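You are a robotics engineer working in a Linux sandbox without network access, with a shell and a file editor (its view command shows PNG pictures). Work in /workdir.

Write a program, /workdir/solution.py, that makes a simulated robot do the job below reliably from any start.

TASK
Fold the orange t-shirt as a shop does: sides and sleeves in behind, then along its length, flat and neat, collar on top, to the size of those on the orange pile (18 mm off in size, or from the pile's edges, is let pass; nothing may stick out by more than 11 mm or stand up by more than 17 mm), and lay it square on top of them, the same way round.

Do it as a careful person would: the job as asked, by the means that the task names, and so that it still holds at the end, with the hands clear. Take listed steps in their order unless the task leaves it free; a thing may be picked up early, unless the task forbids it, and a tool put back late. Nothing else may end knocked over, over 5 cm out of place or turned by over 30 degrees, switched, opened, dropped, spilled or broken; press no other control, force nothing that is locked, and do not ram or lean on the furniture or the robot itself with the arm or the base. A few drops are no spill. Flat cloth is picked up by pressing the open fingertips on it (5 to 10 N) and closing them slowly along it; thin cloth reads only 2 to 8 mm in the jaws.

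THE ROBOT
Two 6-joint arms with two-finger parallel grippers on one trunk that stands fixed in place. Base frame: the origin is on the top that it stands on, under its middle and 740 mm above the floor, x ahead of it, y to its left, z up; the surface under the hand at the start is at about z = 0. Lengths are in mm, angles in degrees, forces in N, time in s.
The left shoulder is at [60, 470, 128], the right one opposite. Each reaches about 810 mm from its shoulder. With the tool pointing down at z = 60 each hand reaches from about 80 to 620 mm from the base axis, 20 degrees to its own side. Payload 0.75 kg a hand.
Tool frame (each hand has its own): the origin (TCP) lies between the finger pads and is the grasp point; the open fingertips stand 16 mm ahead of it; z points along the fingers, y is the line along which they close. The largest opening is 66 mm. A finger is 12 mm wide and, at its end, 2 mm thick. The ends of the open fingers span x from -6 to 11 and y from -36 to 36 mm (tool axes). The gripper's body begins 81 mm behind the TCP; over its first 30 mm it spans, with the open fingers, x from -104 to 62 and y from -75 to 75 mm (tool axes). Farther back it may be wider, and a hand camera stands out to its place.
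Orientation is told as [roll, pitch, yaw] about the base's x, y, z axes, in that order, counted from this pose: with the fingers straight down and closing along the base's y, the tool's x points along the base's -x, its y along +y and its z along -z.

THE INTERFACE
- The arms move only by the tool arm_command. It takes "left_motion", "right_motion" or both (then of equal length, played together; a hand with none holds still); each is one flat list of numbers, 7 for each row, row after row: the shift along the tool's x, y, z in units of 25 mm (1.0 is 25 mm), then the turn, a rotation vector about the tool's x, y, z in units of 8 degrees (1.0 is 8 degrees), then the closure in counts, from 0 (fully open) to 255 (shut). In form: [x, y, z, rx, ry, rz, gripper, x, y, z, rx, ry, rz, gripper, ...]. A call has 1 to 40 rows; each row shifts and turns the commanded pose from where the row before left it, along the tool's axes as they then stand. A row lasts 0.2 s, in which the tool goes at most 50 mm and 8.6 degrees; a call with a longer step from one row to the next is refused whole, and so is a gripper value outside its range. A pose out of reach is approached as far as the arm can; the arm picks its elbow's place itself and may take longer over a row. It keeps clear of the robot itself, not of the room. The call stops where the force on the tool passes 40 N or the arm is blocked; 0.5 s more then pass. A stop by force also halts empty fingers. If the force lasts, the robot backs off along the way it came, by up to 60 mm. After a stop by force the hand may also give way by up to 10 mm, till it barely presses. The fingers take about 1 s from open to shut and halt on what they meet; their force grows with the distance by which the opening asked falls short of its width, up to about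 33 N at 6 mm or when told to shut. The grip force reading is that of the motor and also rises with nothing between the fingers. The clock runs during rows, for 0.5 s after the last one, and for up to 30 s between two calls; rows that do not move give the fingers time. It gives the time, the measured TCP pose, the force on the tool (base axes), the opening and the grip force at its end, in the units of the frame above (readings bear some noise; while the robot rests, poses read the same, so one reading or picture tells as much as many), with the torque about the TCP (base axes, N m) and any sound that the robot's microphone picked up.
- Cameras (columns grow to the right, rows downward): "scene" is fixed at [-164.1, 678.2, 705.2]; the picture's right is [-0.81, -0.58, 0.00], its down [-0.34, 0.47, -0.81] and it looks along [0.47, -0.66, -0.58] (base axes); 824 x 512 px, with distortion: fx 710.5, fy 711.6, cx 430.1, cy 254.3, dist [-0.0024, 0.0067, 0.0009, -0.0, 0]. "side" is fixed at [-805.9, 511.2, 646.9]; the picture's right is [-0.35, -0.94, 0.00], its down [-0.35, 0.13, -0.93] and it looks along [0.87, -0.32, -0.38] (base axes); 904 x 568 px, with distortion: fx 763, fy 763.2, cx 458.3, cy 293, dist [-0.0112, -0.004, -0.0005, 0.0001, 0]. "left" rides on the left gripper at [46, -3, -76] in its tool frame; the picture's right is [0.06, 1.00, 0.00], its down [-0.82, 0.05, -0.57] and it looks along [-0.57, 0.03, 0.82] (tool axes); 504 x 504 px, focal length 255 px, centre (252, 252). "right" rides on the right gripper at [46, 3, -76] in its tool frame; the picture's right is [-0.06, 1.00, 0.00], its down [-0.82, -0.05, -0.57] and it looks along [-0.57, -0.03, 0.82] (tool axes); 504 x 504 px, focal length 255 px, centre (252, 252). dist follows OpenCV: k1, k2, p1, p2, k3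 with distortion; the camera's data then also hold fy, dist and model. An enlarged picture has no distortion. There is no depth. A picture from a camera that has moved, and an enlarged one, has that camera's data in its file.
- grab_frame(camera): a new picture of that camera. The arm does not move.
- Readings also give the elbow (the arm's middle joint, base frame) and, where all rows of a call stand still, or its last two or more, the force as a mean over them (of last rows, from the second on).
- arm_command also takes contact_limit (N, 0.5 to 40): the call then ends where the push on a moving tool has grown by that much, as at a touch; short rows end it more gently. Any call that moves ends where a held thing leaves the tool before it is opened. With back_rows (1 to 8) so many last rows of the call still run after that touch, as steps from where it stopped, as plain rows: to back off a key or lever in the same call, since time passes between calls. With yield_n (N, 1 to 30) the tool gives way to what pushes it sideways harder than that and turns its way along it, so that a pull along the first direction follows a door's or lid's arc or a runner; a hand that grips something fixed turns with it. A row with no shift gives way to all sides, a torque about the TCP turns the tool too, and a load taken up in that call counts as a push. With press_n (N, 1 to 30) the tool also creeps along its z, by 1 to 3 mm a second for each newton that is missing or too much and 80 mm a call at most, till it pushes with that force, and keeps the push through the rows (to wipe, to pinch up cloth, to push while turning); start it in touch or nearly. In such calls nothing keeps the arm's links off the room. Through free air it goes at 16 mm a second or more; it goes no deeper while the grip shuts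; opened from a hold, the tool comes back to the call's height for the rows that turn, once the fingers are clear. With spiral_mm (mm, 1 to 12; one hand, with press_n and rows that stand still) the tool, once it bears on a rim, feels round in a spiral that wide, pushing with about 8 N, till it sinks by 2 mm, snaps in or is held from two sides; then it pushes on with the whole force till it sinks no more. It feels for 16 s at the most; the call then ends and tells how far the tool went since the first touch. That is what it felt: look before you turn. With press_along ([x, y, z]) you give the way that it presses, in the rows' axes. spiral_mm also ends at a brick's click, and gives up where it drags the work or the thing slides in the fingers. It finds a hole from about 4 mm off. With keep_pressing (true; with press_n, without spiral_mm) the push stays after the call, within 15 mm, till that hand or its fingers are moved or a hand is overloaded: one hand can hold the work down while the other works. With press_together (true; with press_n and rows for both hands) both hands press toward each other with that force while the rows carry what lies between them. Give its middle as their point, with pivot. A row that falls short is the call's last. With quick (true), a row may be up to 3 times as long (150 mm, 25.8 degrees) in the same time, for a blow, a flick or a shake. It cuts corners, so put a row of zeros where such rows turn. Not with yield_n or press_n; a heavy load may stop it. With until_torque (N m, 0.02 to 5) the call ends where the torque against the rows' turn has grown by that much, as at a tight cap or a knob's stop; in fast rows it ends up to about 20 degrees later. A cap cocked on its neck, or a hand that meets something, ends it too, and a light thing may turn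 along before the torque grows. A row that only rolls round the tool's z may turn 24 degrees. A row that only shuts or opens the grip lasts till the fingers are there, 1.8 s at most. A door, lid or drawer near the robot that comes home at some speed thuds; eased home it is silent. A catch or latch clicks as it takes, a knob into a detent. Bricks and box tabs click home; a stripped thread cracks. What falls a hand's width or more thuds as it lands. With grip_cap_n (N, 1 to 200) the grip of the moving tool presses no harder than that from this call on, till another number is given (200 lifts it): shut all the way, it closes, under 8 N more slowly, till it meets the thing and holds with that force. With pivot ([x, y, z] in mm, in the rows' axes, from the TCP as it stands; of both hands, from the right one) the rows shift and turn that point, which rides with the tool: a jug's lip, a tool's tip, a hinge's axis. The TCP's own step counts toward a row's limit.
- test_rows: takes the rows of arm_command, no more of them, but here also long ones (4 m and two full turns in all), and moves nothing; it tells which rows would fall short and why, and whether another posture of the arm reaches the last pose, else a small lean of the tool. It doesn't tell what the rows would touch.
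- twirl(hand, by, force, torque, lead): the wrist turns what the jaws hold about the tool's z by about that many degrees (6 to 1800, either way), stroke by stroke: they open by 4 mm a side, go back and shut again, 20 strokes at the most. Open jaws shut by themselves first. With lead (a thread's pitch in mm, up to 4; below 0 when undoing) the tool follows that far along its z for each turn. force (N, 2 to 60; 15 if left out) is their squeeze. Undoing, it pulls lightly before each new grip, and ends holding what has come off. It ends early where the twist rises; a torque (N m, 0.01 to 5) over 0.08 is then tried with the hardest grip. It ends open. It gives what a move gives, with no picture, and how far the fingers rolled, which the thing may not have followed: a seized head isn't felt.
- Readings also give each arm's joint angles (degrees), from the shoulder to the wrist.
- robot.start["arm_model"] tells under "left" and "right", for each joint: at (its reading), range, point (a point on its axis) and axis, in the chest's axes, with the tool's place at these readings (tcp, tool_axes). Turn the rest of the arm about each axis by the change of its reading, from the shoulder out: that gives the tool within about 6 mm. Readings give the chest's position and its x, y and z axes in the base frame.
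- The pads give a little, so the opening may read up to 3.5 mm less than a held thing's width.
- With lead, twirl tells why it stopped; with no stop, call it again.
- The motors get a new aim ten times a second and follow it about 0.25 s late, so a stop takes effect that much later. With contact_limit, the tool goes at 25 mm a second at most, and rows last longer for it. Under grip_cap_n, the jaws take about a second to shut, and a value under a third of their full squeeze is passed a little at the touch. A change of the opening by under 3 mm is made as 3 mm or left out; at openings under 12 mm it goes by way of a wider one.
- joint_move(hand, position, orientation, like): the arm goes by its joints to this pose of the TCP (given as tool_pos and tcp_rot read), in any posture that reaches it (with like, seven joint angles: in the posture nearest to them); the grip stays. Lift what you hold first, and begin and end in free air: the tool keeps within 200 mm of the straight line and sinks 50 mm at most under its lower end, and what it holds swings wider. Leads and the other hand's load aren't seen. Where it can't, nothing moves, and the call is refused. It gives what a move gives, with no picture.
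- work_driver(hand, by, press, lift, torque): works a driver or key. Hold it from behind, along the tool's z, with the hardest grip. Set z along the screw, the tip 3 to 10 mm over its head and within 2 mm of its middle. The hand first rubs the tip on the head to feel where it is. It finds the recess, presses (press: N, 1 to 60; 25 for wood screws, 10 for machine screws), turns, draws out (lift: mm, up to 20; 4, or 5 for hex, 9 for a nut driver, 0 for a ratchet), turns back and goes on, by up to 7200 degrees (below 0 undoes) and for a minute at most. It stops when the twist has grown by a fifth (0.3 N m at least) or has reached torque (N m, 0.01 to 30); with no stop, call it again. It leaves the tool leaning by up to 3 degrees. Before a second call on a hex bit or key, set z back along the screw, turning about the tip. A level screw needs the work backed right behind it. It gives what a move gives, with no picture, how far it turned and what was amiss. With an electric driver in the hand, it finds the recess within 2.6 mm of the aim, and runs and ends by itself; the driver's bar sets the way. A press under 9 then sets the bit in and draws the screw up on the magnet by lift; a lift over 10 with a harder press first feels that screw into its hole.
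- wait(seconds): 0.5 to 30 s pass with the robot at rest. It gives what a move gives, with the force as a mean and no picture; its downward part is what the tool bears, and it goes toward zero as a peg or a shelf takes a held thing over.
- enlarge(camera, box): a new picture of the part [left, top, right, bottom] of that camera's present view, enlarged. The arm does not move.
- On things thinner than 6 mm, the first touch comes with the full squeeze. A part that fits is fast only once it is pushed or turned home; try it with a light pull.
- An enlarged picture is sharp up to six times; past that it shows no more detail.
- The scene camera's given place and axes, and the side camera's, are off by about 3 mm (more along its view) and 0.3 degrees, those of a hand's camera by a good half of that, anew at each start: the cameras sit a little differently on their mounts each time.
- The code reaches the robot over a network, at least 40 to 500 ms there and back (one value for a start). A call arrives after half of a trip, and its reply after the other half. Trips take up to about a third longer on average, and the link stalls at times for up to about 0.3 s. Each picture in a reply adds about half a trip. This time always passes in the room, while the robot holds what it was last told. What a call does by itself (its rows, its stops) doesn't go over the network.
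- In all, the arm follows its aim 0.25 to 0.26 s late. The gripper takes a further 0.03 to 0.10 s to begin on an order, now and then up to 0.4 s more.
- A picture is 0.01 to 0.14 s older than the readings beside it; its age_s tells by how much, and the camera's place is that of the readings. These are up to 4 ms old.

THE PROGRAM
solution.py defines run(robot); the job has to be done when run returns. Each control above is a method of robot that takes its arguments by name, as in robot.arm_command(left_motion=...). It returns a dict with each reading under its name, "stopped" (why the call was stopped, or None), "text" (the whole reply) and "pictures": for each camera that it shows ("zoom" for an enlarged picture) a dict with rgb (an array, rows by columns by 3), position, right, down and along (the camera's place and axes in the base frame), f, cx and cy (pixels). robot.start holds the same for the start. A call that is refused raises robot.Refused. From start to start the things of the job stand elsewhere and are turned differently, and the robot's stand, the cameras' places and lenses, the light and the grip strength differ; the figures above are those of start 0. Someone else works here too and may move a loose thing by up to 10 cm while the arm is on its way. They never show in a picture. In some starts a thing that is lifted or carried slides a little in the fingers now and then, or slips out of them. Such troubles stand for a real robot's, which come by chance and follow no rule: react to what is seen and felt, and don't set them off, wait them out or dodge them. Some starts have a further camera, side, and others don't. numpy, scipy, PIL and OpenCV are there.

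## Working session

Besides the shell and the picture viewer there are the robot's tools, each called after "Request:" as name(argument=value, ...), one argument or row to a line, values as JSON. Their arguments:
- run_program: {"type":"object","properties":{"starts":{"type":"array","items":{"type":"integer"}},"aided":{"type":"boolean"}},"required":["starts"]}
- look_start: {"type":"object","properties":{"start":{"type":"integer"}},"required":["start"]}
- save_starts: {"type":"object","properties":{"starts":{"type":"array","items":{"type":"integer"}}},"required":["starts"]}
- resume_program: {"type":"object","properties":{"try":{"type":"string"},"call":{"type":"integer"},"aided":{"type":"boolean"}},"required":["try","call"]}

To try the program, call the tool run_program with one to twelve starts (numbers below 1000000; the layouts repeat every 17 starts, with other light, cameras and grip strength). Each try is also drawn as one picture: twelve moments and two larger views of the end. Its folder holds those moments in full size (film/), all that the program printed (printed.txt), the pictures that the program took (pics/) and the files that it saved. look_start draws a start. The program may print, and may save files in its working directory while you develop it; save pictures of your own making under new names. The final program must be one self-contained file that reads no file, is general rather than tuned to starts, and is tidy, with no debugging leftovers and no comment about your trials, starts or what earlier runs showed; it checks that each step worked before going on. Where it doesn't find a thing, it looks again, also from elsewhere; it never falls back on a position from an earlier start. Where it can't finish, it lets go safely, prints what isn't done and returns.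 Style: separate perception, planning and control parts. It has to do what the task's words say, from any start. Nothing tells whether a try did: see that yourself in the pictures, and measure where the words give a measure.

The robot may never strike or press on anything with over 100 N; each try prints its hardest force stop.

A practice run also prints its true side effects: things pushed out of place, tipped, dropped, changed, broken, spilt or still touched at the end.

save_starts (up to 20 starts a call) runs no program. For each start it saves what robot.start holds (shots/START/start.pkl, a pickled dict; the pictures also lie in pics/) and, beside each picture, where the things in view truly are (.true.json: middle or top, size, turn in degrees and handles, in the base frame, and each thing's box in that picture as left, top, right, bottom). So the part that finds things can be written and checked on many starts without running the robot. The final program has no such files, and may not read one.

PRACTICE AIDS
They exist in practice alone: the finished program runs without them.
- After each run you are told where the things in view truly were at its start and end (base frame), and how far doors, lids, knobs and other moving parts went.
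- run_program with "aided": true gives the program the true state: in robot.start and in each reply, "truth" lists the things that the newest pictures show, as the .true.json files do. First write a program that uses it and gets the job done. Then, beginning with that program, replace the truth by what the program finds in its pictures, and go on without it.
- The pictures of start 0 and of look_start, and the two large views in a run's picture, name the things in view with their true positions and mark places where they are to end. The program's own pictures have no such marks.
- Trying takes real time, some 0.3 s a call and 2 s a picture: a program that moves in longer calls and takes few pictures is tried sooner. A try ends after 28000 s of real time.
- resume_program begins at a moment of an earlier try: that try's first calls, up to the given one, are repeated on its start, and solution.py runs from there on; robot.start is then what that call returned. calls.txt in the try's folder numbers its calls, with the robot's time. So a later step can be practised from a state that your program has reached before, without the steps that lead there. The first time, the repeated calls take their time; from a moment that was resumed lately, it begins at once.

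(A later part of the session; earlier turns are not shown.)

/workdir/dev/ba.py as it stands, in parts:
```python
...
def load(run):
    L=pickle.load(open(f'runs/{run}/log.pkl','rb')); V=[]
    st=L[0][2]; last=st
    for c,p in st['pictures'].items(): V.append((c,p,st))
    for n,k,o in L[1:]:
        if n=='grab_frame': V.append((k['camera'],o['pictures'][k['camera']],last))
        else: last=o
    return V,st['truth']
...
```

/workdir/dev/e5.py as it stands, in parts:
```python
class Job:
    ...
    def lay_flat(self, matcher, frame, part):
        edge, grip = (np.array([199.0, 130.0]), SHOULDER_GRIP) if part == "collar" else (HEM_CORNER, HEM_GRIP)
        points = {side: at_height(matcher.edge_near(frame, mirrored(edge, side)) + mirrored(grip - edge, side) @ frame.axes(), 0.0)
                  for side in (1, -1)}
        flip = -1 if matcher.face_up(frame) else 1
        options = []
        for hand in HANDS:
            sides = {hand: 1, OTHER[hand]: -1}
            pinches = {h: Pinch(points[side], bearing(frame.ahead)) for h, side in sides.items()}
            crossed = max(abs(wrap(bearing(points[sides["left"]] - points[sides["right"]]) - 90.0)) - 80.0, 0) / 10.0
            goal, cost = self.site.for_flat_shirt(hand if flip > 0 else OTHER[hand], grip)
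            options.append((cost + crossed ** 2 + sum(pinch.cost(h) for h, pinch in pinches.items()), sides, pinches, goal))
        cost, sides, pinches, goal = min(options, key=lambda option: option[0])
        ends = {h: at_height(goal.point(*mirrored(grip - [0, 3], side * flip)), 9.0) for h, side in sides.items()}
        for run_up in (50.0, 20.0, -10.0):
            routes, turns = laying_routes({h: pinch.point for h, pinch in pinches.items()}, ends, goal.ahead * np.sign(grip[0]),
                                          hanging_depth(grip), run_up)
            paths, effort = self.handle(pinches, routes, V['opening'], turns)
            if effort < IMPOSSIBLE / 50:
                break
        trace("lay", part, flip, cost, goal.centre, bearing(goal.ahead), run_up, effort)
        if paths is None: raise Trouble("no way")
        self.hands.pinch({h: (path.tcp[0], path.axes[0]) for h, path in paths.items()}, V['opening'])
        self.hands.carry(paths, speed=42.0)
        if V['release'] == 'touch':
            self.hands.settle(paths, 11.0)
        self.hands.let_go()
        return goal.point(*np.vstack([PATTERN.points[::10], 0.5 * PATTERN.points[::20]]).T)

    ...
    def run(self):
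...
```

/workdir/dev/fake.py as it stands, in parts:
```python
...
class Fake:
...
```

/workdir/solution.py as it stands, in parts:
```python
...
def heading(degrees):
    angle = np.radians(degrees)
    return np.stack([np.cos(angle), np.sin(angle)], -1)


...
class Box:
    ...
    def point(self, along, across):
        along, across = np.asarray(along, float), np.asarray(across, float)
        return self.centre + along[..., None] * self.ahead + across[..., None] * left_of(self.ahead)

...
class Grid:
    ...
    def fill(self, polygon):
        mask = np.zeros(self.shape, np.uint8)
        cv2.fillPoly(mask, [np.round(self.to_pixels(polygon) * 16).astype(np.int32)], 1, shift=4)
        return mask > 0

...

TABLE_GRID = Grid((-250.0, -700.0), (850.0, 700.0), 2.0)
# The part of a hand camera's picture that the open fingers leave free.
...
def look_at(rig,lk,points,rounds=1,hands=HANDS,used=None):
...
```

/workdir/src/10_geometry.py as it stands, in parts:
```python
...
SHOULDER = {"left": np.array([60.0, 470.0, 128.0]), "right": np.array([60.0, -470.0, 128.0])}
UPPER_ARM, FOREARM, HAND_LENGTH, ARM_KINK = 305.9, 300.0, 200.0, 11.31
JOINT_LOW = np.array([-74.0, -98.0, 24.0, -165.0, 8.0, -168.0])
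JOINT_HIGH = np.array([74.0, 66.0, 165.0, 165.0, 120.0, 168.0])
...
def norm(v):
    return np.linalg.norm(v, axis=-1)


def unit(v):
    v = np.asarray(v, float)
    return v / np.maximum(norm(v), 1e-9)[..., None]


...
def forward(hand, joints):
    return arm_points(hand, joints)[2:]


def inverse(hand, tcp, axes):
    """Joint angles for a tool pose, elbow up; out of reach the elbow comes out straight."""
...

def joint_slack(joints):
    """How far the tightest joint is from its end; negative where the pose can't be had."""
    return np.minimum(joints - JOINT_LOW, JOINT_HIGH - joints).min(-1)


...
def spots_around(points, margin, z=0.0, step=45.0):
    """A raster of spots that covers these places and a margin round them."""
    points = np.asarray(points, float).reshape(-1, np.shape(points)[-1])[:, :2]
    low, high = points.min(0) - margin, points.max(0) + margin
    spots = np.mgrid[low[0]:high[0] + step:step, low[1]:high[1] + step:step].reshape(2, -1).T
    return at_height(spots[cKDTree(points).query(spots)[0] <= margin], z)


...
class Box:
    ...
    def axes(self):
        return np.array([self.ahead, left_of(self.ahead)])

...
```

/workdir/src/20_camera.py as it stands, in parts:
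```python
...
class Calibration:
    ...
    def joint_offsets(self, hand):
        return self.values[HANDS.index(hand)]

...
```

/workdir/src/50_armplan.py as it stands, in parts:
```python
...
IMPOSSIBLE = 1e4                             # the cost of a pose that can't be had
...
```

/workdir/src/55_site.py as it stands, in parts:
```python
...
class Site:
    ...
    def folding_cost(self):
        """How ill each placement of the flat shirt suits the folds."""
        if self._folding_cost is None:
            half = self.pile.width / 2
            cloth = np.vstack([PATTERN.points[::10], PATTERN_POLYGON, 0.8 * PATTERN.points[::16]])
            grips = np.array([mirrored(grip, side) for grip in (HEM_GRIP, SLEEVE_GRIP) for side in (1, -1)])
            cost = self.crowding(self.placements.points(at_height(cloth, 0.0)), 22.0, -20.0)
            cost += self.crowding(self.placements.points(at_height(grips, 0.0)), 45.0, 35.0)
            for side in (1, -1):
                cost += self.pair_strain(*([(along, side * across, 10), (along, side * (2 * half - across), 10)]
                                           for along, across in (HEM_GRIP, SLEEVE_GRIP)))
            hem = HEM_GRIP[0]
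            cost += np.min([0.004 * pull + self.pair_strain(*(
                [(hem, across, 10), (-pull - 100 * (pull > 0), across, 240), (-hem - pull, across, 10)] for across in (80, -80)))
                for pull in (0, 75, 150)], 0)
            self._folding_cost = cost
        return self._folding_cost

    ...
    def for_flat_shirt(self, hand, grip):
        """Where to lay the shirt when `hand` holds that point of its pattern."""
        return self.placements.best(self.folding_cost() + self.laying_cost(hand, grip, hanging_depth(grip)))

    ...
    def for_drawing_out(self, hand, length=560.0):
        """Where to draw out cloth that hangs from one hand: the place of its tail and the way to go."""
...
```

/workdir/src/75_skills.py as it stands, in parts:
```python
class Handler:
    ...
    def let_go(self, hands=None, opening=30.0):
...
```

```bash
cd /workdir && cat src/70_rig.py src/75_skills.py dev/rec.py dev/fake.py dev/env.py dev/sheet.py dev/surv.py dev/variants.py dev/build.sh
```

```text
# =============================================================================
# Control
# =============================================================================

OPEN, SHUT = 0, 255
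FULL_OPENING = 66.0


def closure_for(opening):
    return int(round(255 * (1 - opening / FULL_OPENING)))


class Rig:
    """The two arms and the cameras, in true (calibrated) coordinates."""

    def __init__(self, robot):
        self.robot = robot
        self.reading = robot.start
        self.calibration = Calibration(robot.start)
        self.aim = {hand: read_pose(robot.start, hand) for hand in HANDS}
        self.closure = {hand: closure_for(min(self.gap(hand), FULL_OPENING)) for hand in HANDS}

    def gap(self, hand):
        return self.reading[hand + "_finger_gap"]

    def joints(self, hand):
        return inverse(hand, *read_pose(self.reading, hand)) + self.calibration.joint_offsets(hand)

    def pose(self, hand):
        return forward(hand, self.joints(hand))

    def target(self, hand):
        """The pose that the hand was last told to take."""
        return forward(hand, inverse(hand, *self.aim[hand]) + self.calibration.joint_offsets(hand))

    def tip(self, hand):
        tcp, axes = self.pose(hand)
        return tcp + TIP * axes[:, 2]

    def look(self, camera):
        return View(camera, self.robot.grab_frame(camera=camera)["pictures"][camera], self.calibration)

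    def zoom(self, camera, box):
        reply = self.robot.enlarge(camera=camera, box=[int(edge) for edge in box])
        return View(camera, reply["pictures"]["zoom"], self.calibration)

    def send(self, rows, **options):
        """Play rows (shift, turn and closure for each hand); returns whether all of them were done."""
        motions = {hand + "_motion": np.round(np.asarray(part, float) / [25, 25, 25, 8, 8, 8, 1], 5).ravel().tolist()
                   for hand, part in rows.items()}
        self.reading = self.robot.arm_command(**motions, **options)
        done = not self.reading["stopped"] and "out of reach" not in self.reading["text"]
        for hand, part in rows.items():
            tcp, axes = self.aim[hand]
            for row in np.asarray(part, float):
                tcp, axes = tcp + axes @ row[:3], axes @ from_rotvec(row[3:6])
            self.closure[hand] = int(part[-1][6])
            self.aim[hand] = (tcp, axes) if done and "press_n" not in options else read_pose(self.reading, hand)
        return done

    def follow(self, paths, speed=45.0, turning=8.0, closure=None, rest=0, **options):
        """Move the hands together along their paths, at most `speed` mm and `turning` degrees a row."""
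        count = max(len(path.tcp) for path in paths.values())
        paths = {hand: path.stretched(count) for hand, path in paths.items()}
        effort = np.max([path.effort(speed, turning) for path in paths.values()], 0)
        effort = np.r_[0.0, np.cumsum(effort + 1e-6)]
        steps = np.ones(int(np.ceil(effort[-1] + 0.8 * (effort[-1] > 1.2))))
        steps[[0, -1]] = 0.6
        index = np.interp(np.cumsum(steps) / steps.sum() * effort[-1], effort, np.arange(count))
        rows = {}
        for hand, path in paths.items():
            told = self._as_told(hand, path.at(np.r_[index, [count - 1.0] * rest]))
            grip = np.full(len(told), (closure or {}).get(hand, self.closure[hand]))
            rows[hand] = np.column_stack([told, grip])
        longest = max(max(norm(part[:, :3]).max() / 50.0, norm(part[:, 3:6]).max() / 8.6) for part in rows.values())
        if longest > 0.995:
            options["quick"] = True
        return all(self.send({hand: part[first:first + 40] for hand, part in rows.items()}, **options)
                   for first in range(0, len(index) + rest, 40))

    def _as_told(self, hand, path):
        """The steps, in the tool's own axes, that make the true hand pass through these poses."""
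        joints = inverse(hand, path.tcp, path.axes) - self.calibration.joint_offsets(hand)
        told = straight_path(self.aim[hand]) + Path(*forward(hand, joints))
        before = np.swapaxes(told.axes[:-1], 1, 2)
        return np.column_stack([np.einsum("nij,nj->ni", before, np.diff(told.tcp, axis=0)),
                                to_rotvec(before @ told.axes[1:])])

    def travel(self, goals, closure=None, rest=0):
        """Move empty hands through the air to these poses, one after the other if they would meet."""
        paths = {hand: free_path(hand, self.target(hand), goal, floor=110.0) for hand, goal in goals.items()}
        turns = [list(paths)]
        if len(paths) == 2:
            spheres = {hand: arm_spheres(hand, path.tcp, path.axes) for hand, path in paths.items()}
            if arms_gap(*spheres.values())[3:-3].min() < 5.0:
                first = max(paths, key=lambda hand: min(arms_gap(spheres[hand], spheres[OTHER[hand]][0]).min(),
                                                        arms_gap(spheres[hand][-1], spheres[OTHER[hand]]).min()))
                turns = [[first], [OTHER[first]]]
        return all([self.follow({hand: paths[hand] for hand in hands}, speed=70.0, turning=16.0, closure=closure, rest=rest)
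                    for hands in turns])

    def shift(self, shifts, **options):
        """Move the hands by these vectors without turning them."""
        paths = {}
        for hand, vector in shifts.items():
            tcp, axes = self.target(hand)
            paths[hand] = straight_path((tcp, axes), (tcp + vector, axes))
        return self.follow(paths, **options)

    def fingers(self, closures, rows=1, **options):
        """Open or shut the fingers over so many rows."""
        still = {hand: np.column_stack([np.zeros((rows, 6)), np.round(np.linspace(self.closure[hand], goal, rows + 1)[1:])])
                 for hand, goal in closures.items()}
        return self.send(still, **options)



class Handler:
    """What the hands can do with cloth: look at it, pinch it, carry it and let it go."""
    OPENING = 26.0
    PRESS_DEPTH = 5.0                        # how far below the surface the soft arm is sent, to press on it
    HOVER = 18.0

    def __init__(self, rig):
        self.rig = rig
        self.lookouts = Lookouts(rig.calibration)
        self.holding = set()

    def look_at(self, points, rounds=1, hands=HANDS, used=None):
        """Pictures of these points, from places that differ."""
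        rig, seen, views = self.rig, np.zeros(len(points)), []
        used = {hand: [] for hand in hands} if used is None else used
        for _ in range(rounds):
            goals = {}
            for hand in hands:
                joints, seen = self.lookouts.choose(hand, points, seen, rig.joints(hand), used[hand])
                used[hand].append(joints)
                goals[hand] = forward(hand, joints)
            rig.travel(goals, closure={hand: OPEN for hand in hands}, rest=1)
            views += [rig.look(hand) for hand in hands]
        return views

    def start_of(self, hand):
        """A holding hand's fingertips, and its posture as the only way to begin a path."""
        tcp, axes = self.rig.target(hand)
        return tcp + TIP * axes[:, 2], [(0.0,) + tilt_and_spin(axes)]

    def aim_error(self, hand, pose):
        return pose[0] + TIP * pose[1][:, 2] - self.rig.tip(hand)

    def pinch(self, poses, opening=OPENING):
        """Set the open fingertips down in these poses, press, and close them; raises Trouble if one stays empty."""
        rig = self.rig
        goals = {hand: (tcp + 55.0 * UP, axes) for hand, (tcp, axes) in poses.items()}
        for hand in set(HANDS) - set(poses) - self.holding:
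            goals[hand] = parked(hand)
        rig.travel(goals, closure={hand: closure_for(opening) for hand in poses})
        rig.follow({hand: straight_path(rig.target(hand), (tcp + self.HOVER * UP, axes)) for hand, (tcp, axes) in poses.items()},
                   speed=25.0)
        rig.shift({hand: self.aim_error(hand, pose) - self.PRESS_DEPTH * UP for hand, pose in poses.items()}, speed=12.0)
        high = {hand: -self.aim_error(hand, pose)[2] - 4.0 for hand, pose in poses.items()}
        if max(high.values()) > 0:
            rig.shift({hand: -UP * (excess + 3.0) for hand, excess in high.items() if excess > 0}, speed=12.0)
        rig.fingers({hand: SHUT for hand in poses})
        self.holding |= set(poses)
        trace("pinched", *[x for h in poses for x in (h, self.aim_error(h, poses[h]), rig.gap(h), tilt_and_spin(poses[h][1])[0])])
        self.check_hold()

    def check_hold(self):
        empty = [hand for hand in self.holding if self.rig.gap(hand) < 0.8]
        if empty:
            raise Trouble("the %s hand holds no cloth" % empty[0])

    def carry(self, paths, speed=40.0, rest=0):
        done = self.rig.follow(paths, speed=speed, rest=rest)
        self.check_hold()
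        if not done:
            raise Trouble("the arms were stopped on their way")

    def settle(self, paths, sink):
        """Take out the arms' lag at the end of their paths, and go this much lower."""
        self.rig.shift({hand: self.aim_error(hand, (path.tcp[-1], path.axes[-1])) - sink * UP for hand, path in paths.items()},
                       speed=12.0)

    def let_go(self, hands=None, opening=30.0):
        hands = list(self.holding if hands is None else hands)
        if hands:
            self.rig.fingers({hand: closure_for(opening) for hand in hands})
            self.holding -= set(hands)
            paths = {}
            for hand in hands:
                tip, ((_, tilt, spin),) = self.start_of(hand)
                paths[hand] = carry_path(hand, np.linspace(tip, tip + 70.0 * UP, 5), spin, tilt, wish=tilt)[0]
            self.rig.follow(paths, speed=30.0)


def parked(hand):
    """A pose on the hand's own side, out of the other one's way."""
    return np.array([330.0, SIDE[hand] * 450.0, 260.0]), TOOL_DOWN

# ---- development recorder ----
import pickle as _pickle, time as _time, traceback as _tb
class Recorder:
    def __init__(s,robot):
        s._r=robot; s.start=robot.start; s.Refused=robot.Refused; s.log=[('start',{},s._slim(robot.start))]; s.truth=robot.start.get('truth'); s.f=open('trace.txt','w'); s.t=0; s.t0=_time.time(); s.extra={}
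    def _slim(s,o):
        o=dict(o); o['pictures']={c:{**p,'rgb':cv2.imencode('.png',p['rgb'])[1].tobytes()} for c,p in o.get('pictures',{}).items()}; return o
    def note(s,*a):
        t=' '.join(str(np.round(x,1).tolist()) if isinstance(x,(np.ndarray,float)) else str(x) for x in a); s.f.write(f'# {t}\n'); s.f.flush(); s.log.append(('note',{},t))
    def __getattr__(s,name):
        def call(**k):
            t=_time.time(); o=getattr(s._r,name)(**k); dt=_time.time()-t
            s.log.append((name,k,s._slim(o))); s.truth=o.get('truth') or s.truth
            n=sum(1 for e in s.log if e[0] not in('note','start'))
            if 'left_tool_pos' in o:
                hs=[h for h in HANDS if h+'_motion' in k] or HANDS
                odd=[l for l in o['text'].split('\n') if not l.startswith(('time_s','left_','right_','chest','left joints','right joints'))]
                s.f.write(f"{n} {name} rows={len(k.get(hs[0]+'_motion',[]))//7} t={o['time_s']} real={dt:.0f} { {a:b for a,b in k.items() if 'motion' not in a} } "+' '.join(f"{h[0]}:{o[h+'_tool_pos']} F{o[h+'_wrist_force']} g{o[h+'_finger_gap']}" for h in hs)+(f" STOP {o['stopped']}" if o['stopped'] else '')+(' '+str(odd) if odd else '')+'\n')
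            else: s.f.write(f"{n} {name} {k} real={dt:.0f}\n")
            s.f.flush(); return o
        return call
    def shirt(s):
        return [t for t in s.truth if t['name']=='orange t-shirt'][0]
    def close(s):
        _pickle.dump((s.log,s.extra),open('log.pkl','wb')); print('real',round(_time.time()-s.t0))
def run(robot):
    rec=Recorder(robot)
    try: experiment(rec)
    except Exception: print(_tb.format_exc()[-900:])
    finally: rec.close()
# kinematic stand-in for the robot, to catch plain errors before a slow run
import sys; exec(open('/workdir/dev/env.py').read())
class Fake:
    class Refused(Exception): pass
    def __init__(s,n):
        s.start=pickle.load(open(f'/workdir/shots/{n}/start.pkl','rb')); s.start['truth']=json.load(open(f'/workdir/shots/{n}/pics/000_scene.true.json'))['things']
        s.P={h:read_pose(s.start,h) for h in HANDS}; s.cal=Calibration(s.start); s.t=0; s.g={h:66 for h in HANDS}
    def reading(s):
        o=dict(stopped=None,text='',time_s=round(s.t,1),pictures={},truth=s.start['truth'])
        for h,(p,A) in s.P.items():
            o[h+'_tool_pos']=p.round(1).tolist(); o[h+'_tcp_rot']=Rotation.from_matrix(A@TOOL_DOWN).as_euler('xyz',degrees=True).tolist(); o[h+'_finger_gap']=s.g[h]; o[h+'_wrist_force']=[0,0,0]
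        return o
    def arm_command(s,**k):
        lim=3 if k.get('quick') else 1; T={}
        for h in HANDS:
            if h+'_motion' not in k: continue
            R=np.array(k[h+'_motion']).reshape(-1,7); p,A=s.P[h]; assert len(R)<=40
            for r in R:
                if norm(r[:3])*25>50*lim or norm(r[3:6])*8>8.6*lim: raise s.Refused(f'step {r}')
                p=p+A@r[:3]*25; A=A@from_rotvec(r[3:6]*8); q=inverse(h,p,A)
                if joint_slack(q)<-4: print('  slack',h,q,p)
                if clearance(p,A)<0: print('  clearance',h,p,clearance(p,A))
            s.P[h]=p,A; s.g[h]=max(3,round(66*(1-R[-1,6]/255),1))
        if arms_gap(*[arm_spheres(h,*s.P[h]) for h in HANDS])<0: print("  hands touch")
        s.t+=len(R)*0.2+0.7; return s.reading()
    def wait(s,seconds): s.t+=seconds; return s.reading()
    def grab_frame(s,camera):
        p=dict(s.start['pictures'][camera])
        if camera in HANDS:
            pos,A=s.cal.camera_on_tool(camera,*s.P[camera]); p.update(position=pos,right=A[:,0],down=A[:,1],along=A[:,2],rgb=p['rgb']*0+120)
        return dict(pictures={camera:p},truth=s.start['truth'],text='taken',stopped=None)
if __name__=='__main__':
    os.makedirs('/tmp/fk',exist_ok=True); os.chdir('/tmp/fk'); G={}; exec(compile(open('/workdir/solution.py').read(),'solution.py','exec'),G)
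    for n in sys.argv[1:]: print('start',n); G['run'](Fake(int(n)))
import glob,pickle,sys,time,os,json
for _f in sorted(glob.glob('/workdir/src/*.py')): exec(compile(open(_f).read(),_f,'exec'))
np.set_printoptions(precision=1,suppress=True,linewidth=200)
def show(ims,cols,path='/tmp/a.png',size=None):
    if size: ims=[cv2.resize(i,size,interpolation=cv2.INTER_AREA) for i in ims]
    H=max(i.shape[0] for i in ims); W=max(i.shape[1] for i in ims)
    ims=[np.pad(i if i.ndim==3 else np.dstack([i]*3),((0,H-i.shape[0]+2),(0,W-i.shape[1]+2),(0,0))) for i in ims]; ims+=[ims[0]*0]*(-len(ims)%cols)
    cv2.imwrite(path,np.vstack([np.hstack(ims[i:i+cols]) for i in range(0,len(ims),cols)])[...,::-1])
def label(im,t,pos=(4,14)):
    im=np.ascontiguousarray(im); cv2.putText(im,str(t),pos,0,0.45,(0,0,0),3); cv2.putText(im,str(t),pos,0,0.45,(255,255,0),1); return im
def loadlog(run):
    d=glob.glob(f'/workdir/runs/{run}')[0]
    L,X=pickle.load(open(d+'/log.pkl','rb'))
    for n,k,o in L:
        if n!='note':
            for p in o['pictures'].values(): p['rgb']=cv2.imdecode(np.frombuffer(p['rgb'],'u1'),1)
    return L,X
exec(open('/workdir/dev/env.py').read())
def views_of(run):
    L,X=loadlog(run); c=Calibration(L[0][2]); 
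    if 'cal' in X: c.values=X['cal']
    out=[]; n=0
    for name,k,o in L[1:]:
        if name=='note': continue
        n+=1
        if name in('grab_frame','enlarge'): out.append((n,View(k['camera'],list(o['pictures'].values())[0],c),o.get('truth')))
    return out,L,X
def crop(im,grid,lo,hi):
    a=grid.to_pixels(np.array(hi)).astype(int); b=grid.to_pixels(np.array(lo)).astype(int); return im[a[1]:b[1],a[0]:b[0]]
exec(open('/workdir/dev/sheet.py').read())
def survey_data():
    if os.path.exists('/tmp/surv.pkl'): raw=pickle.load(open('/tmp/surv.pkl','rb'))
    else:
        raw={}
        for s in range(17,34):
            L,X=loadlog(f'00[67]_start{s}')
            raw[s-17]=(L[0][2],X['cal'],[(k['camera'],list(o['pictures'].values())[0]) for n,k,o in L if n=='grab_frame'])
        pickle.dump(raw,open('/tmp/surv.pkl','wb'))
    out={}
    for s,(start,cal,pics) in raw.items():
        c=Calibration(start); c.values=cal
        out[s]=(start['truth'],[View(n,p,c) for n,p in pics],c,start)
    return out
# usage: variants.py "{start: dict}" -> prints the table keyed by the scene camera's place
import sys,pickle,numpy as np
out={}
for s,v in eval(sys.argv[1]).items():
    st=pickle.load(open(f'/workdir/shots/{s}/start.pkl','rb'))
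    out[round(float(np.sum(np.array(st['pictures']['scene']['position'])*[1,7,31])),1)]=v
print('VARIANTS=',out)
#!/bin/bash
cd /workdir; cat src/*.py "$@" > solution.py; python3 -c "
import ast;ast.parse(open('solution.py').read())"; date
```

```bash
cd /workdir && cat > dev/dry5.py <<'EOF'
exec(open('/workdir/dev/fake.py').read().split("if __name__")[0])
os.makedirs('/tmp/fk',exist_ok=True); os.chdir('/tmp/fk'); G={}; exec(compile(open('/workdir/solution.py').read(),'solution.py','exec'),G)
W=pickle.load(open('/workdir/dev/worlds.pkl','rb'))
def fake_top(poly):
    t=G['TopView'].__new__(G['TopView']); t.grid=G['TABLE_GRID']; t.mask=t.cloth=t.orange=t.grid.fill(poly); t.seen=np.ones_like(t.mask); return t
def patch(n):
    table,c,a,heap=W[n%17]; J=G['Job']; st={'stage':0}
    def survey(s):
        s.pile=G['Pile'](c,a,233.,210.,38.); s.site=G['Site'](table,s.pile,s.reach)
        m=np.asarray(heap).reshape(-1,np.shape(heap)[-1]).mean(0)[:2]
        return fake_top(m+heading(np.arange(0,360,20.))*(90+20*np.sin(np.arange(18)*2.))[:,None])
    def inspect(s,places,tag,rounds=2):
        s.hands.look_at(spots_around(places,70.,0.,55.),rounds)
        f=s.site.for_flat_shirt('left',G['SHOULDER_GRIP'])[0]
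        P=G['PATTERN_POLYGON'].copy()
        if tag=='side':
            st['stage']+=1
            P[:,1]=np.clip(P[:,1],-104 if st['stage']>1 else -300,104)
        if tag=='packet':
            P[:,1]=np.clip(P[:,1],-104,104); P[:,0]=np.clip(P[:,0],0,300) if G['V']['length']=='hem' else np.clip(P[:,0],-300,0)
        return fake_top(f.point(*P.T))
    def draw_out(s,hand,orig=J.draw_out):
        TV=G['TopView']; line=s.site.for_drawing_out(hand); top=fake_top(line.point(np.array([0,60,480,480,60.]),np.array([0,-50,-10,10,50.])))
        G['TopView']=lambda *a,**k: top
        try: orig(s,hand)
        finally: G['TopView']=TV
    J.survey=survey; J.inspect=inspect; J.draw_out=draw_out
o=G['Job'].draw_out
for n in sys.argv[1:]:
    G['Job'].draw_out=o; patch(int(n)); t=time.time(); print('start',n); G['run'](Fake(int(n))); print(open('trace.txt').read().count('\n'), *[l[:170] for l in open('trace.txt') if l[0]=='#' and not l.startswith(('# truth','# pinched','# placed'))],sep='')
EOF
python3 dev/variants.py "{41:dict(),58:dict(holds=['collar','hem'],close=0.0),75:dict(side='hemfirst',regrasp=0),43:dict(holds=['hem','collar'],top='tip'),60:dict(length='collar',opening=20.0),77:dict(side='sleevefirst',release='touch'),44:dict(carry='fold',opening=32.0),61:dict(holds=['collar','hem'],top='tip',close=0.0,release='touch'),78:dict(holds=['collar','collar'],length='collar',regrasp=0),49:dict(holds=['hem','collar'],release='touch',lean=0.0),66:dict(holds=['hem','hem'],top='tip',side='hemfirst'),83:dict(close=0.0,carry='fold',regrasp=0)}" > /tmp/var.py && dev/build.sh dev/rec.py /tmp/var.py dev/e5.py && timeout 550 python3 dev/dry5.py 41 60 44 66 2>&1 | tail -120
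```

```text
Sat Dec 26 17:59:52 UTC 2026
  slack right [ 82.6  71.3  11.6 -23.7 100.9  23.9] [213.4 100.7  20.9]
  slack right [ 82.6  71.3  11.6 -23.7 100.9  23.9] [213.4 100.7  20.9]
  slack right [ 82.6  71.3  11.6 -23.7 100.9  23.9] [213.4 100.7  20.8]
  slack right [ 82.6  71.3  11.6 -23.7 100.9  23.9] [213.4 100.7  20.8]
  slack right [ 82.6  71.3  11.6 -23.7 100.9  23.9] [213.4 100.7  20.7]
  slack right [ 82.6  71.4  11.6 -23.7 100.9  23.9] [213.4 100.7  20.7]
  slack right [ 82.6  71.4  11.6 -23.7 100.9  23.9] [213.4 100.7  20.6]
  slack right [ 82.6  71.4  11.6 -23.7 100.9  23.9] [213.4 100.8  20.6]
  slack right [ 82.6  71.4  11.6 -23.7 100.9  23.9] [213.4 100.8  20.5]
  slack right [ 82.6  71.4  11.6 -23.7 100.9  23.9] [213.4 100.8  20.5]
  slack right [ 82.6  71.4  11.6 -23.7 100.9  23.9] [213.4 100.8  20.5]
  slack right [ 82.6  71.4  11.6 -23.7 100.9  23.9] [213.4 100.8  20.4]
  slack right [ 82.6  71.4  11.6 -23.7 100.9  23.9] [213.4 100.8  20.4]
  slack right [ 82.6  71.4  11.6 -23.7 100.9  23.9] [213.4 100.8  20.3]
  slack right [ 82.6  71.4  11.6 -23.7 100.9  23.9] [213.4 100.8  20.3]
  slack right [ 82.6  71.4  11.6 -23.7 100.9  23.9] [213.4 100.8  20.3]
  slack right [ 81.3  63.2  26.4 -19.3  92.7  25.7] [214.4 100.1  23.7]
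  slack right [ 78.9  57.3  35.5 -12.5  86.1  24.6] [216.1  99.1  29.5]
real 7
133# {}
# fits whole 13.2 False collar 40.7 False hem 31.5 False sleeves 0.0 78.3
# draw left [228.0, 14.0] 52.5 23.0
# tail 1
# draw right [228.0, -14.0] -67.5 27.6
# tail 1
# shake 491.0 [522.0, -70.0] 0.0 4.4
# fits whole 100.0 False collar 100.0 False hem 100.0 False sleeves 100.0 100.0
# lay collar 1 4.5 [410.0, 0.0] -7.5 50.0 16.3
# fits whole 100.0 False collar 100.0 False hem 100.0 False sleeves 100.0 100.0
# fold 19.1 ['right', 'left'] [205.7, 189.7, 0.0] [578.4, 176.0, 0.0] [192.5, 87.4, 13.0] [554.5, 3.0, 13.0]
# fold 14.0 ['left', 'right'] [162.3, -130.1, 0.0] [525.3, -214.3, 0.0] [176.5, -28.9, 13.0] [548.0, -41.6, 13.0]
# strip -237.3 236.9 [106.2, -103.6] [106.5, -103.3] [106.8, -103.3] [105.2, -104.4] [105.6, -103.8]
# fold 6.7 ['left', 'right'] [196.5, 109.9, 0.0] [175.3, -50.4, 0.0] [618.0, 53.8, 24.0] [596.9, -106.5, 24.0]
# packet -0.2 224.5 237.9 105.3 -104.3 107.4 -105.0
# stack 150293.6 right -19.5 [617.9, -28.1, 0.0] [265.8, 456.8, 54.0] [22.5, -7.5]

start 60
  slack right [58.  17.3 11.5 23.6 86.6 40. ] [234.9 -39.8 581.3]
  slack right [ 53.3  43.5  16.8  10.  106.3 -40.7] [364.9  -4.5 260.7]
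real 6
133# {'length': 'collar', 'opening': 20.0}
# fits whole 13.6 False collar 42.0 False hem 34.6 False sleeves 82.0 0.0
# draw right [228.0, -14.0] -52.5 25.8
# tail 1
# draw left [228.0, 14.0] 67.5 27.7
# tail 1
# shake 490.8 [564.0, -14.0] 0.0 2.7
# fits whole 100.0 False collar 100.0 False hem 100.0 False sleeves 100.0 100.0
# lay collar 1 4.8 [424.0, 0.0] 0.0 50.0 15.3
# fits whole 100.0 False collar 100.0 False hem 100.0 False sleeves 100.0 100.0
# fold 14.8 ['right', 'left'] [195.1, 160.9, 0.0] [567.3, 196.7, 0.0] [196.4, 57.8, 13.0] [566.4, 22.0, 13.0]
# fold 14.8 ['left', 'right'] [195.1, -160.9, 0.0] [567.0, -198.2, 0.0] [196.2, -59.2, 13.0] [566.3, -23.5, 13.0]
# strip -238.3 236.1 [106.2, -103.8] [106.3, -103.7] [106.4, -103.6] [106.5, -103.5] [106.6, -103.4]
# fold 11.9 ['left', 'right'] [633.5, 81.0, 0.0] [633.4, -81.0, 0.0] [207.1, 81.0, 22.0] [206.9, -81.0, 22.0]
# packet -1.7 238.3 238.4 103.7 -106.3 103.8 -106.4
# stack 5.7 right -156.9 [199.0, 0.1, 0.0] [413.7, -397.5, 54.0] [-30.0, -7.5]

start 44
  slack left [-67.7  15.   11.3  -2.8  91.4 -30.4] [219.9  53.8 577.9]
  slack right [59.3 17.3 11.3 22.8 85.  59.8] [228.1 -35.3 587.4]
  slack left [-42.   54.   11.3  -7.5  64.9  51.6] [566.8 -17.3 252.7]
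real 7
133# {'carry': 'fold', 'opening': 32.0}
# fits whole 13.6 False collar 42.0 False hem 34.6 False sleeves 82.0 0.0
# draw left [214.0, 28.0] 45.0 22.7
# tail 1
# draw right [228.0, -14.0] -67.5 28.4
# tail 1
# shake 491.0 [522.0, -70.0] 0.0 4.4
# fits whole 100.0 False collar 100.0 False hem 100.0 False sleeves 100.0 100.0
# lay collar 1 4.8 [410.0, -14.0] -7.5 50.0 16.1
# fits whole 100.0 False collar 100.0 False hem 100.0 False sleeves 100.0 100.0
# fold 16.9 ['right', 'left'] [205.7, 175.7, 0.0] [578.4, 162.0, 0.0] [192.5, 73.4, 13.0] [554.5, -11.0, 13.0]
# fold 14.8 ['left', 'right'] [162.3, -144.1, 0.0] [525.3, -228.3, 0.0] [176.5, -42.9, 13.0] [548.0, -55.6, 13.0]
# strip -237.3 236.9 [106.2, -103.6] [106.5, -103.3] [106.8, -103.3] [105.2, -104.4] [105.6, -103.8]
# fold 6.7 ['left', 'right'] [196.5, 95.9, 0.0] [175.3, -64.4, 0.0] [618.0, 39.8, 24.0] [596.9, -120.5, 24.0]
# packet -0.2 224.5 237.9 105.3 -104.3 107.4 -105.0
# stack 11.6 left -1.5 [422.8, -16.4, 0.0] [401.3, 419.0, 54.0] [-30.0, 0.0]

start 66
  slack right [60.4 17.1 11.4 19.9 84.7 39.8] [229.4 -34.6 587.5]
  slack left [-27.3  33.4  11.3   4.7  63.2  56.1] [614.2 200.3 497.6]
  slack left [-28.5  33.7  11.3   7.   66.7  55.6] [609.9 197.  483. ]
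  slack right [ 28.6  42.2  11.6   6.5  34.  -70.5] [ 657.5 -129.2  494.9]
  slack left [-27.3  33.4  11.3   4.7  63.2  56.1] [614.2 200.3 497.6]
  slack left [-28.5  33.7  11.3   7.   66.7  55.6] [609.9 197.  483. ]
  slack right [ 28.6  42.3  11.6   6.5  34.  -70.5] [ 657.5 -129.2  494.9]
Traceback (most recent call last):
  File "solution.py", line 1375, in run
    try: experiment(rec)
         ~~~~~~~~~~^^^^^
  File "solution.py", line 1638, in experiment
    Job(rec).run()
    ~~~~~~~~~~~~^^
  File "solution.py", line 1618, in run
    cost, hand, path, a = min(options, key=lambda option: option[0])
                          ~~~^^^^^^^^^^^^^^^^^^^^^^^^^^^^^^^^^^^^^^^
ValueError: min() iterable argument is empty

real 8
156# {'holds': ['hem', 'hem'], 'top': 'tip', 'side': 'hemfirst'}
# fits whole 14.1 False collar 43.2 False hem 34.6 False sleeves 82.0 0.0
# draw right [228.0, -14.0] -52.5 27.1
# tail 1
# draw left [228.0, 14.0] 67.5 27.7
# tail 1
# shake 490.8 [508.0, -56.0] -7.5 4.3
# fits whole 100.0 False collar 100.0 False hem 100.0 False sleeves 100.0 100.0
# lay hem 1 4.1 [382.0, 0.0] 7.5 50.0 64.3
# fits whole 100.0 False collar 100.0 False hem 100.0 False sleeves 100.0 100.0
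# lay hem 1 4.1 [382.0, 0.0] 7.5 50.0 64.3
# fits whole 100.0 False collar 100.0 False hem 100.0 False sleeves 100.0 100.0
# fold 1.3 ['left'] [195.1, 160.9, 0.0] [196.4, 57.8, 13.0]
# fold 2.4 ['left'] [528.0, 251.2, 0.0] [527.4, -32.1, 13.0]
# fold 1.3 ['right'] [195.1, -160.9, 0.0] [196.2, -59.2, 13.0]
# fold 2.4 ['right'] [528.3, -251.4, 0.0] [527.3, 30.5, 13.0]
# strip -238.3 236.1 [106.2, -103.8] [106.3, -103.7] [106.4, -103.6] [106.5, -103.5] [106.6, -103.4]
# fold 6.1 ['left', 'right'] [197.1, 81.0, 0.0] [196.9, -81.0, 0.0] [622.5, 81.0, 24.0] [622.4, -81.0, 24.0]
# packet -0.3 224.3 236.9 106.5 -103.5 106.6 -103.6
```

```bash
cd /workdir && python3 - <<'EOF'
import re
p='src/10_geometry.py'; s=open(p).read()
s=s.replace('''def joint_slack(joints):''','''def nearest_joints(hand, tcp, axes):
    """Joint angles that come as near to a tool pose as the arm can."""
    wrist = tcp - HAND_LENGTH * axes[..., 2] - SHOULDER[hand]
    excess = np.maximum(norm(wrist) - (UPPER_ARM + FOREARM - 3.0), 0.0)
    return np.clip(inverse(hand, tcp - unit(wrist) * excess[..., None], axes), JOINT_LOW - 2.0, JOINT_HIGH + 2.0)


def joint_slack(joints):''')
open(p,'w').write(s)
p='src/70_rig.py'; s=open(p).read()
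s=s.replace('''        joints = inverse(hand, path.tcp, path.axes) - self.calibration.joint_offsets(hand)
        told''','''        joints = nearest_joints(hand, path.tcp, path.axes) - self.calibration.joint_offsets(hand)
        joints = nearest_joints(hand, *forward(hand, joints))
        told''')
open(p,'w').write(s)
p='dev/e5.py'; s=open(p).read()
s=s.replace('''        cost, hand, path, a = min(options, key=lambda option: option[0])
''','''        cost, hand, path, a = min(options, key=lambda option: option[0], default=(np.inf,0,0,0))
        if cost > IMPOSSIBLE: trace("no stack", cost); return
''')
s=s.replace('''    Job(rec).run()''','''    job=Job(rec)
    try: job.run()
    except Trouble as t: trace('gave up',t); print('gave up',t); job.hands.let_go()''')
open(p,'w').write(s)
EOF
dev/build.sh dev/rec.py /tmp/var.py dev/e5.py && timeout 550 python3 dev/dry5.py 41 60 44 66 2>&1 | grep -v '^#' | tail -30
```

```text
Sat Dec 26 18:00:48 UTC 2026
start 41
real 7
114# {}

start 60
real 7
133# {'length': 'collar', 'opening': 20.0}

start 44
real 7
133# {'carry': 'fold', 'opening': 32.0}

start 66
real 8
157# {'holds': ['hem', 'hem'], 'top': 'tip', 'side': 'hemfirst'}
```

Request:
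run_program(
  starts=[41,58,75,43,60,77,44,61,78,49,66,83],
  aided=true,
)

```text
start 41: the program ran to its end; ended at 211 s after 105 calls; force stops 0; side effects: none; picture: runs/009_start41/film.png
truly, at the start (base frame, mm): orange t-shirt middle [188.0, 71.0, 30.0], its own corners (two of the hem, then the upper outer ends) [[267.0, 61.0, 2.0], [195.0, 101.0, 4.0], [188.0, 158.0, 1.0], [254.0, -10.0, 1.0]], the middle of its top edge [86.0, 83.0, 9.0], 18% lying open; folded orange t-shirt middle [340.0, 419.0, 31.0], turned 63.0 degrees; folded orange t-shirt middle [335.0, 425.0, 10.0], turned 61.0 degrees
truly, at the end (base frame, mm): orange t-shirt middle [335.0, -14.0, 5.0], its own corners (two of the hem, then the upper outer ends) [[577.0, 169.0, 14.0], [593.0, -159.0, 2.0], [236.0, -169.0, 1.0], [239.0, 189.0, 1.0]], the middle of its top edge [115.0, -32.0, 2.0], 92% lying open
gave up fold out of reach
real 1516

start 58: the program ran to its end; ended at 244 s after 112 calls; force stops 1, the hardest at 43 N; side effects: none; picture: runs/009_start58/film.png
truly, at the start (base frame, mm): orange t-shirt middle [188.0, 71.0, 30.0], its own corners (two of the hem, then the upper outer ends) [[267.0, 61.0, 2.0], [195.0, 101.0, 4.0], [188.0, 158.0, 1.0], [254.0, -10.0, 1.0]], the middle of its top edge [86.0, 83.0, 9.0], 18% lying open; folded orange t-shirt middle [340.0, 419.0, 31.0], turned 63.0 degrees; folded orange t-shirt middle [335.0, 425.0, 10.0], turned 61.0 degrees
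truly, at the end (base frame, mm): orange t-shirt middle [368.0, 18.0, 5.0], its own corners (two of the hem, then the upper outer ends) [[364.0, 217.0, 2.0], [183.0, 108.0, 2.0], [182.0, -193.0, 7.0], [654.0, 11.0, -15.0]], the middle of its top edge [449.0, -172.0, 2.0], 87% lying open; folded orange t-shirt middle [340.0, 419.0, 31.0], turned 63.0 degrees; folded orange t-shirt middle [335.0, 425.0, 10.0], turned 61.0 degrees
gave up not spread
real 1817

start 75: the program ran to its end; ended at 256 s after 132 calls; force stops 0; side effects: none; picture: runs/009_start75/film.png
truly, at the start (base frame, mm): orange t-shirt middle [188.0, 71.0, 30.0], its own corners (two of the hem, then the upper outer ends) [[267.0, 61.0, 2.0], [195.0, 101.0, 4.0], [188.0, 158.0, 1.0], [254.0, -10.0, 1.0]], the middle of its top edge [86.0, 83.0, 9.0], 18% lying open; folded orange t-shirt middle [340.0, 419.0, 31.0], turned 63.0 degrees; folded orange t-shirt middle [335.0, 425.0, 10.0], turned 61.0 degrees
truly, at the end (base frame, mm): orange t-shirt middle [337.0, 6.0, 5.0], its own corners (two of the hem, then the upper outer ends) [[589.0, 162.0, 7.0], [581.0, -157.0, 8.0], [246.0, -184.0, 1.0], [266.0, 202.0, 1.0]], the middle of its top edge [116.0, 11.0, 2.0], 91% lying open
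gave up not spread
real 1910

start 43: the program ran to its end; ended at 215 s after 132 calls; force stops 0; side effects: none; picture: runs/009_start43/film.png
truly, at the start (base frame, mm): orange t-shirt middle [350.0, -129.0, 30.0], its own corners (two of the hem, then the upper outer ends) [[284.0, -83.0, 2.0], [329.0, -152.0, 4.0], [309.0, -205.0, 1.0], [328.0, -26.0, 1.0]], the middle of its top edge [434.0, -186.0, 9.0], 18% lying open; folded orange t-shirt middle [323.0, -436.0, 31.0], turned -67.0 degrees; folded orange t-shirt middle [336.0, -437.0, 10.0], turned -70.0 degrees
truly, at the end (base frame, mm): orange t-shirt middle [434.0, 17.0, 6.0], its own corners (two of the hem, then the upper outer ends) [[194.0, -94.0, 7.0], [270.0, 165.0, 2.0], [591.0, 263.0, 20.0], [508.0, -256.0, 13.0]], the middle of its top edge [456.0, 17.0, 6.0], 73% lying open
gave up not spread
real 1563

start 60: the program ran to its end; ended at 307 s after 153 calls; force stops 0; side effects: none; picture: runs/009_start60/film.png
truly, at the start (base frame, mm): orange t-shirt middle [350.0, -129.0, 30.0], its own corners (two of the hem, then the upper outer ends) [[284.0, -83.0, 2.0], [329.0, -152.0, 4.0], [309.0, -205.0, 1.0], [328.0, -26.0, 1.0]], the middle of its top edge [434.0, -186.0, 9.0], 18% lying open; folded orange t-shirt middle [323.0, -436.0, 31.0], turned -67.0 degrees; folded orange t-shirt middle [336.0, -437.0, 10.0], turned -70.0 degrees
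truly, at the end (base frame, mm): orange t-shirt middle [391.0, -20.0, 7.0], its own corners (two of the hem, then the upper outer ends) [[249.0, -45.0, 9.0], [438.0, -254.0, 23.0], [220.0, -177.0, 1.0], [499.0, 258.0, 7.0]], the middle of its top edge [277.0, 94.0, 2.0], 59% lying open; folded orange t-shirt middle [323.0, -436.0, 31.0], turned -67.0 degrees; folded orange t-shirt middle [336.0, -437.0, 10.0], turned -70.0 degrees
gave up not spread
real 2387

start 77: the program ran to its end; ended at 326 s after 151 calls; force stops 1, the hardest at 40 N; side effects: none; picture: runs/009_start77/film.png
truly, at the start (base frame, mm): orange t-shirt middle [350.0, -129.0, 30.0], its own corners (two of the hem, then the upper outer ends) [[284.0, -83.0, 2.0], [329.0, -152.0, 4.0], [309.0, -205.0, 1.0], [328.0, -26.0, 1.0]], the middle of its top edge [434.0, -186.0, 9.0], 18% lying open; folded orange t-shirt middle [323.0, -436.0, 31.0], turned -67.0 degrees; folded orange t-shirt middle [336.0, -437.0, 10.0], turned -70.0 degrees
truly, at the end (base frame, mm): orange t-shirt middle [341.0, -8.0, 5.0], its own corners (two of the hem, then the upper outer ends) [[575.0, 180.0, 7.0], [590.0, -160.0, 9.0], [265.0, -197.0, 1.0], [226.0, 147.0, 1.0]], the middle of its top edge [123.0, -20.0, 2.0], 93% lying open
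gave up not spread
real 2370

start 44: the program ran to its end; ended at 260 s after 140 calls; force stops 1, the hardest at 46 N; side effects: none; picture: runs/009_start44/film.png
truly, at the start (base frame, mm): orange t-shirt middle [148.0, 47.0, 30.0], its own corners (two of the hem, then the upper outer ends) [[229.0, 39.0, 2.0], [155.0, 78.0, 4.0], [147.0, 134.0, 1.0], [217.0, -32.0, 1.0]], the middle of its top edge [47.0, 56.0, 9.0], 18% lying open; folded orange t-shirt middle [319.0, 432.0, 31.0], turned 81.0 degrees; folded orange t-shirt middle [311.0, 448.0, 10.0], turned 78.0 degrees
truly, at the end (base frame, mm): orange t-shirt middle [294.0, 437.0, 64.0], its own corners (two of the hem, then the upper outer ends) [[220.0, 380.0, 48.0], [275.0, 493.0, 46.0], [236.0, 513.0, 42.0], [215.0, 333.0, 31.0]], the middle of its top edge [223.0, 425.0, 43.0], 25% lying open; folded orange t-shirt middle [327.0, 428.0, 31.0], turned 82.0 degrees; folded orange t-shirt middle [315.0, 448.0, 10.0], turned 78.0 degrees
real 1981

start 61: the program ran to its end; ended at 251 s after 136 calls; force stops 0; side effects: none; picture: runs/009_start61/film.png
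truly, at the start (base frame, mm): orange t-shirt middle [148.0, 47.0, 30.0], its own corners (two of the hem, then the upper outer ends) [[229.0, 39.0, 2.0], [155.0, 78.0, 4.0], [147.0, 134.0, 1.0], [217.0, -32.0, 1.0]], the middle of its top edge [47.0, 56.0, 9.0], 18% lying open; folded orange t-shirt middle [319.0, 432.0, 31.0], turned 81.0 degrees; folded orange t-shirt middle [311.0, 448.0, 10.0], turned 78.0 degrees
truly, at the end (base frame, mm): orange t-shirt middle [421.0, -11.0, 5.0], its own corners (two of the hem, then the upper outer ends) [[144.0, -125.0, 2.0], [218.0, 200.0, 5.0], [563.0, 134.0, 1.0], [485.0, -177.0, 10.0]], the middle of its top edge [617.0, -28.0, 2.0], 88% lying open; folded orange t-shirt middle [319.0, 432.0, 31.0], turned 81.0 degrees; folded orange t-shirt middle [311.0, 448.0, 10.0], turned 78.0 degrees
gave up the left hand holds no cloth
real 2015

start 78: the program ran to its end; ended at 24 s after 18 calls; force stops 0; side effects: none; picture: runs/009_start78/film.png
truly, at the start (base frame, mm): orange t-shirt middle [148.0, 47.0, 30.0], its own corners (two of the hem, then the upper outer ends) [[229.0, 39.0, 2.0], [155.0, 78.0, 4.0], [147.0, 134.0, 1.0], [217.0, -32.0, 1.0]], the middle of its top edge [47.0, 56.0, 9.0], 18% lying open; folded orange t-shirt middle [319.0, 432.0, 31.0], turned 81.0 degrees; folded orange t-shirt middle [311.0, 448.0, 10.0], turned 78.0 degrees
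truly, at the end (base frame, mm): orange t-shirt middle [148.0, 47.0, 30.0], its own corners (two of the hem, then the upper outer ends) [[229.0, 39.0, 2.0], [155.0, 78.0, 4.0], [147.0, 134.0, 1.0], [217.0, -32.0, 1.0]], the middle of its top edge [47.0, 56.0, 9.0], 18% lying open
Traceback (most recent call last):
  File "solution.py", line 1383, in run
    try: experiment(rec)
         ~~~~~~~~~~^^^^^
  File "solution.py", line 1648, in experiment
    try: job.run()
         ~~~~~~~^^
  File "solution.py", line 1573, in run
    matcher, frame = self.spread(self.survey())
                                 ~~~~~~~~~~~^^
  File "solution.py", line 1402, in survey
    self.site = Site(find_table(overview + close), self.pile, self.reach)
                ~~~~^^^^^^^^^^^^^^^^^^^^^^^^^^^^^^^^^^^^^^^^^^^^^^^^^^^^^
  File "solution.py", line 1082, in __init__
    self.to_things = np.min(stand + [-depth_inside(pile.corners(), points)], 0)
                                                   ^^^^^^^^^^^^
AttributeError: 'NoneType' object has no attribute 'corners'

real 48

start 49: the program ran to its end; ended at 375 s after 167 calls; force stops 0; side effects: none; picture: runs/009_start49/film.png
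truly, at the start (base frame, mm): orange t-shirt middle [322.0, -68.0, 30.0], its own corners (two of the hem, then the upper outer ends) [[243.0, -57.0, 2.0], [315.0, -98.0, 4.0], [321.0, -155.0, 1.0], [257.0, 14.0, 1.0]], the middle of its top edge [424.0, -81.0, 9.0], 18% lying open; folded orange t-shirt middle [304.0, -410.0, 31.0], turned -69.0 degrees; folded orange t-shirt middle [317.0, -409.0, 10.0], turned -72.0 degrees
truly, at the end (base frame, mm): orange t-shirt middle [461.0, -28.0, 17.0], its own corners (two of the hem, then the upper outer ends) [[352.0, -123.0, 4.0], [452.0, -230.0, 8.0], [360.0, -146.0, 13.0], [460.0, 135.0, 10.0]], the middle of its top edge [442.0, 98.0, 10.0], 36% lying open; folded orange t-shirt middle [304.0, -410.0, 31.0], turned -69.0 degrees; folded orange t-shirt middle [317.0, -409.0, 10.0], turned -72.0 degrees
gave up not spread
real 2636

start 66: the program ran to its end; ended at 422 s after 194 calls; force stops 0; side effects: none; picture: runs/009_start66/film.png
truly, at the start (base frame, mm): orange t-shirt middle [322.0, -68.0, 30.0], its own corners (two of the hem, then the upper outer ends) [[243.0, -57.0, 2.0], [315.0, -98.0, 4.0], [321.0, -155.0, 1.0], [257.0, 14.0, 1.0]], the middle of its top edge [424.0, -81.0, 9.0], 18% lying open; folded orange t-shirt middle [304.0, -410.0, 31.0], turned -69.0 degrees; folded orange t-shirt middle [317.0, -409.0, 10.0], turned -72.0 degrees
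truly, at the end (base frame, mm): orange t-shirt middle [411.0, -232.0, 18.0], its own corners (two of the hem, then the upper outer ends) [[220.0, -49.0, 2.0], [365.0, -94.0, 2.0], [411.0, -318.0, 2.0], [363.0, -202.0, 21.0]], the middle of its top edge [484.0, -420.0, 9.0], 32% lying open; folded orange t-shirt middle [304.0, -410.0, 31.0], turned -69.0 degrees; folded orange t-shirt middle [317.0, -409.0, 10.0], turned -72.0 degrees
gave up not spread
real 3132

start 83: the program ran to its end; ended at 294 s after 154 calls; force stops 0; side effects: none; picture: runs/009_start83/film.png
truly, at the start (base frame, mm): orange t-shirt middle [322.0, -68.0, 30.0], its own corners (two of the hem, then the upper outer ends) [[243.0, -57.0, 2.0], [315.0, -98.0, 4.0], [321.0, -155.0, 1.0], [257.0, 14.0, 1.0]], the middle of its top edge [424.0, -81.0, 9.0], 18% lying open; folded orange t-shirt middle [304.0, -410.0, 31.0], turned -69.0 degrees; folded orange t-shirt middle [317.0, -409.0, 10.0], turned -72.0 degrees
truly, at the end (base frame, mm): orange t-shirt middle [331.0, -405.0, 61.0], its own corners (two of the hem, then the upper outer ends) [[372.0, -357.0, 47.0], [381.0, -460.0, 43.0], [459.0, -475.0, 17.0], [405.0, -278.0, 20.0]], the middle of its top edge [383.0, -377.0, 43.0], 27% lying open; folded orange t-shirt middle [304.0, -410.0, 31.0], turned -69.0 degrees; folded orange t-shirt middle [317.0, -409.0, 10.0], turned -72.0 degrees
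real 2286
```

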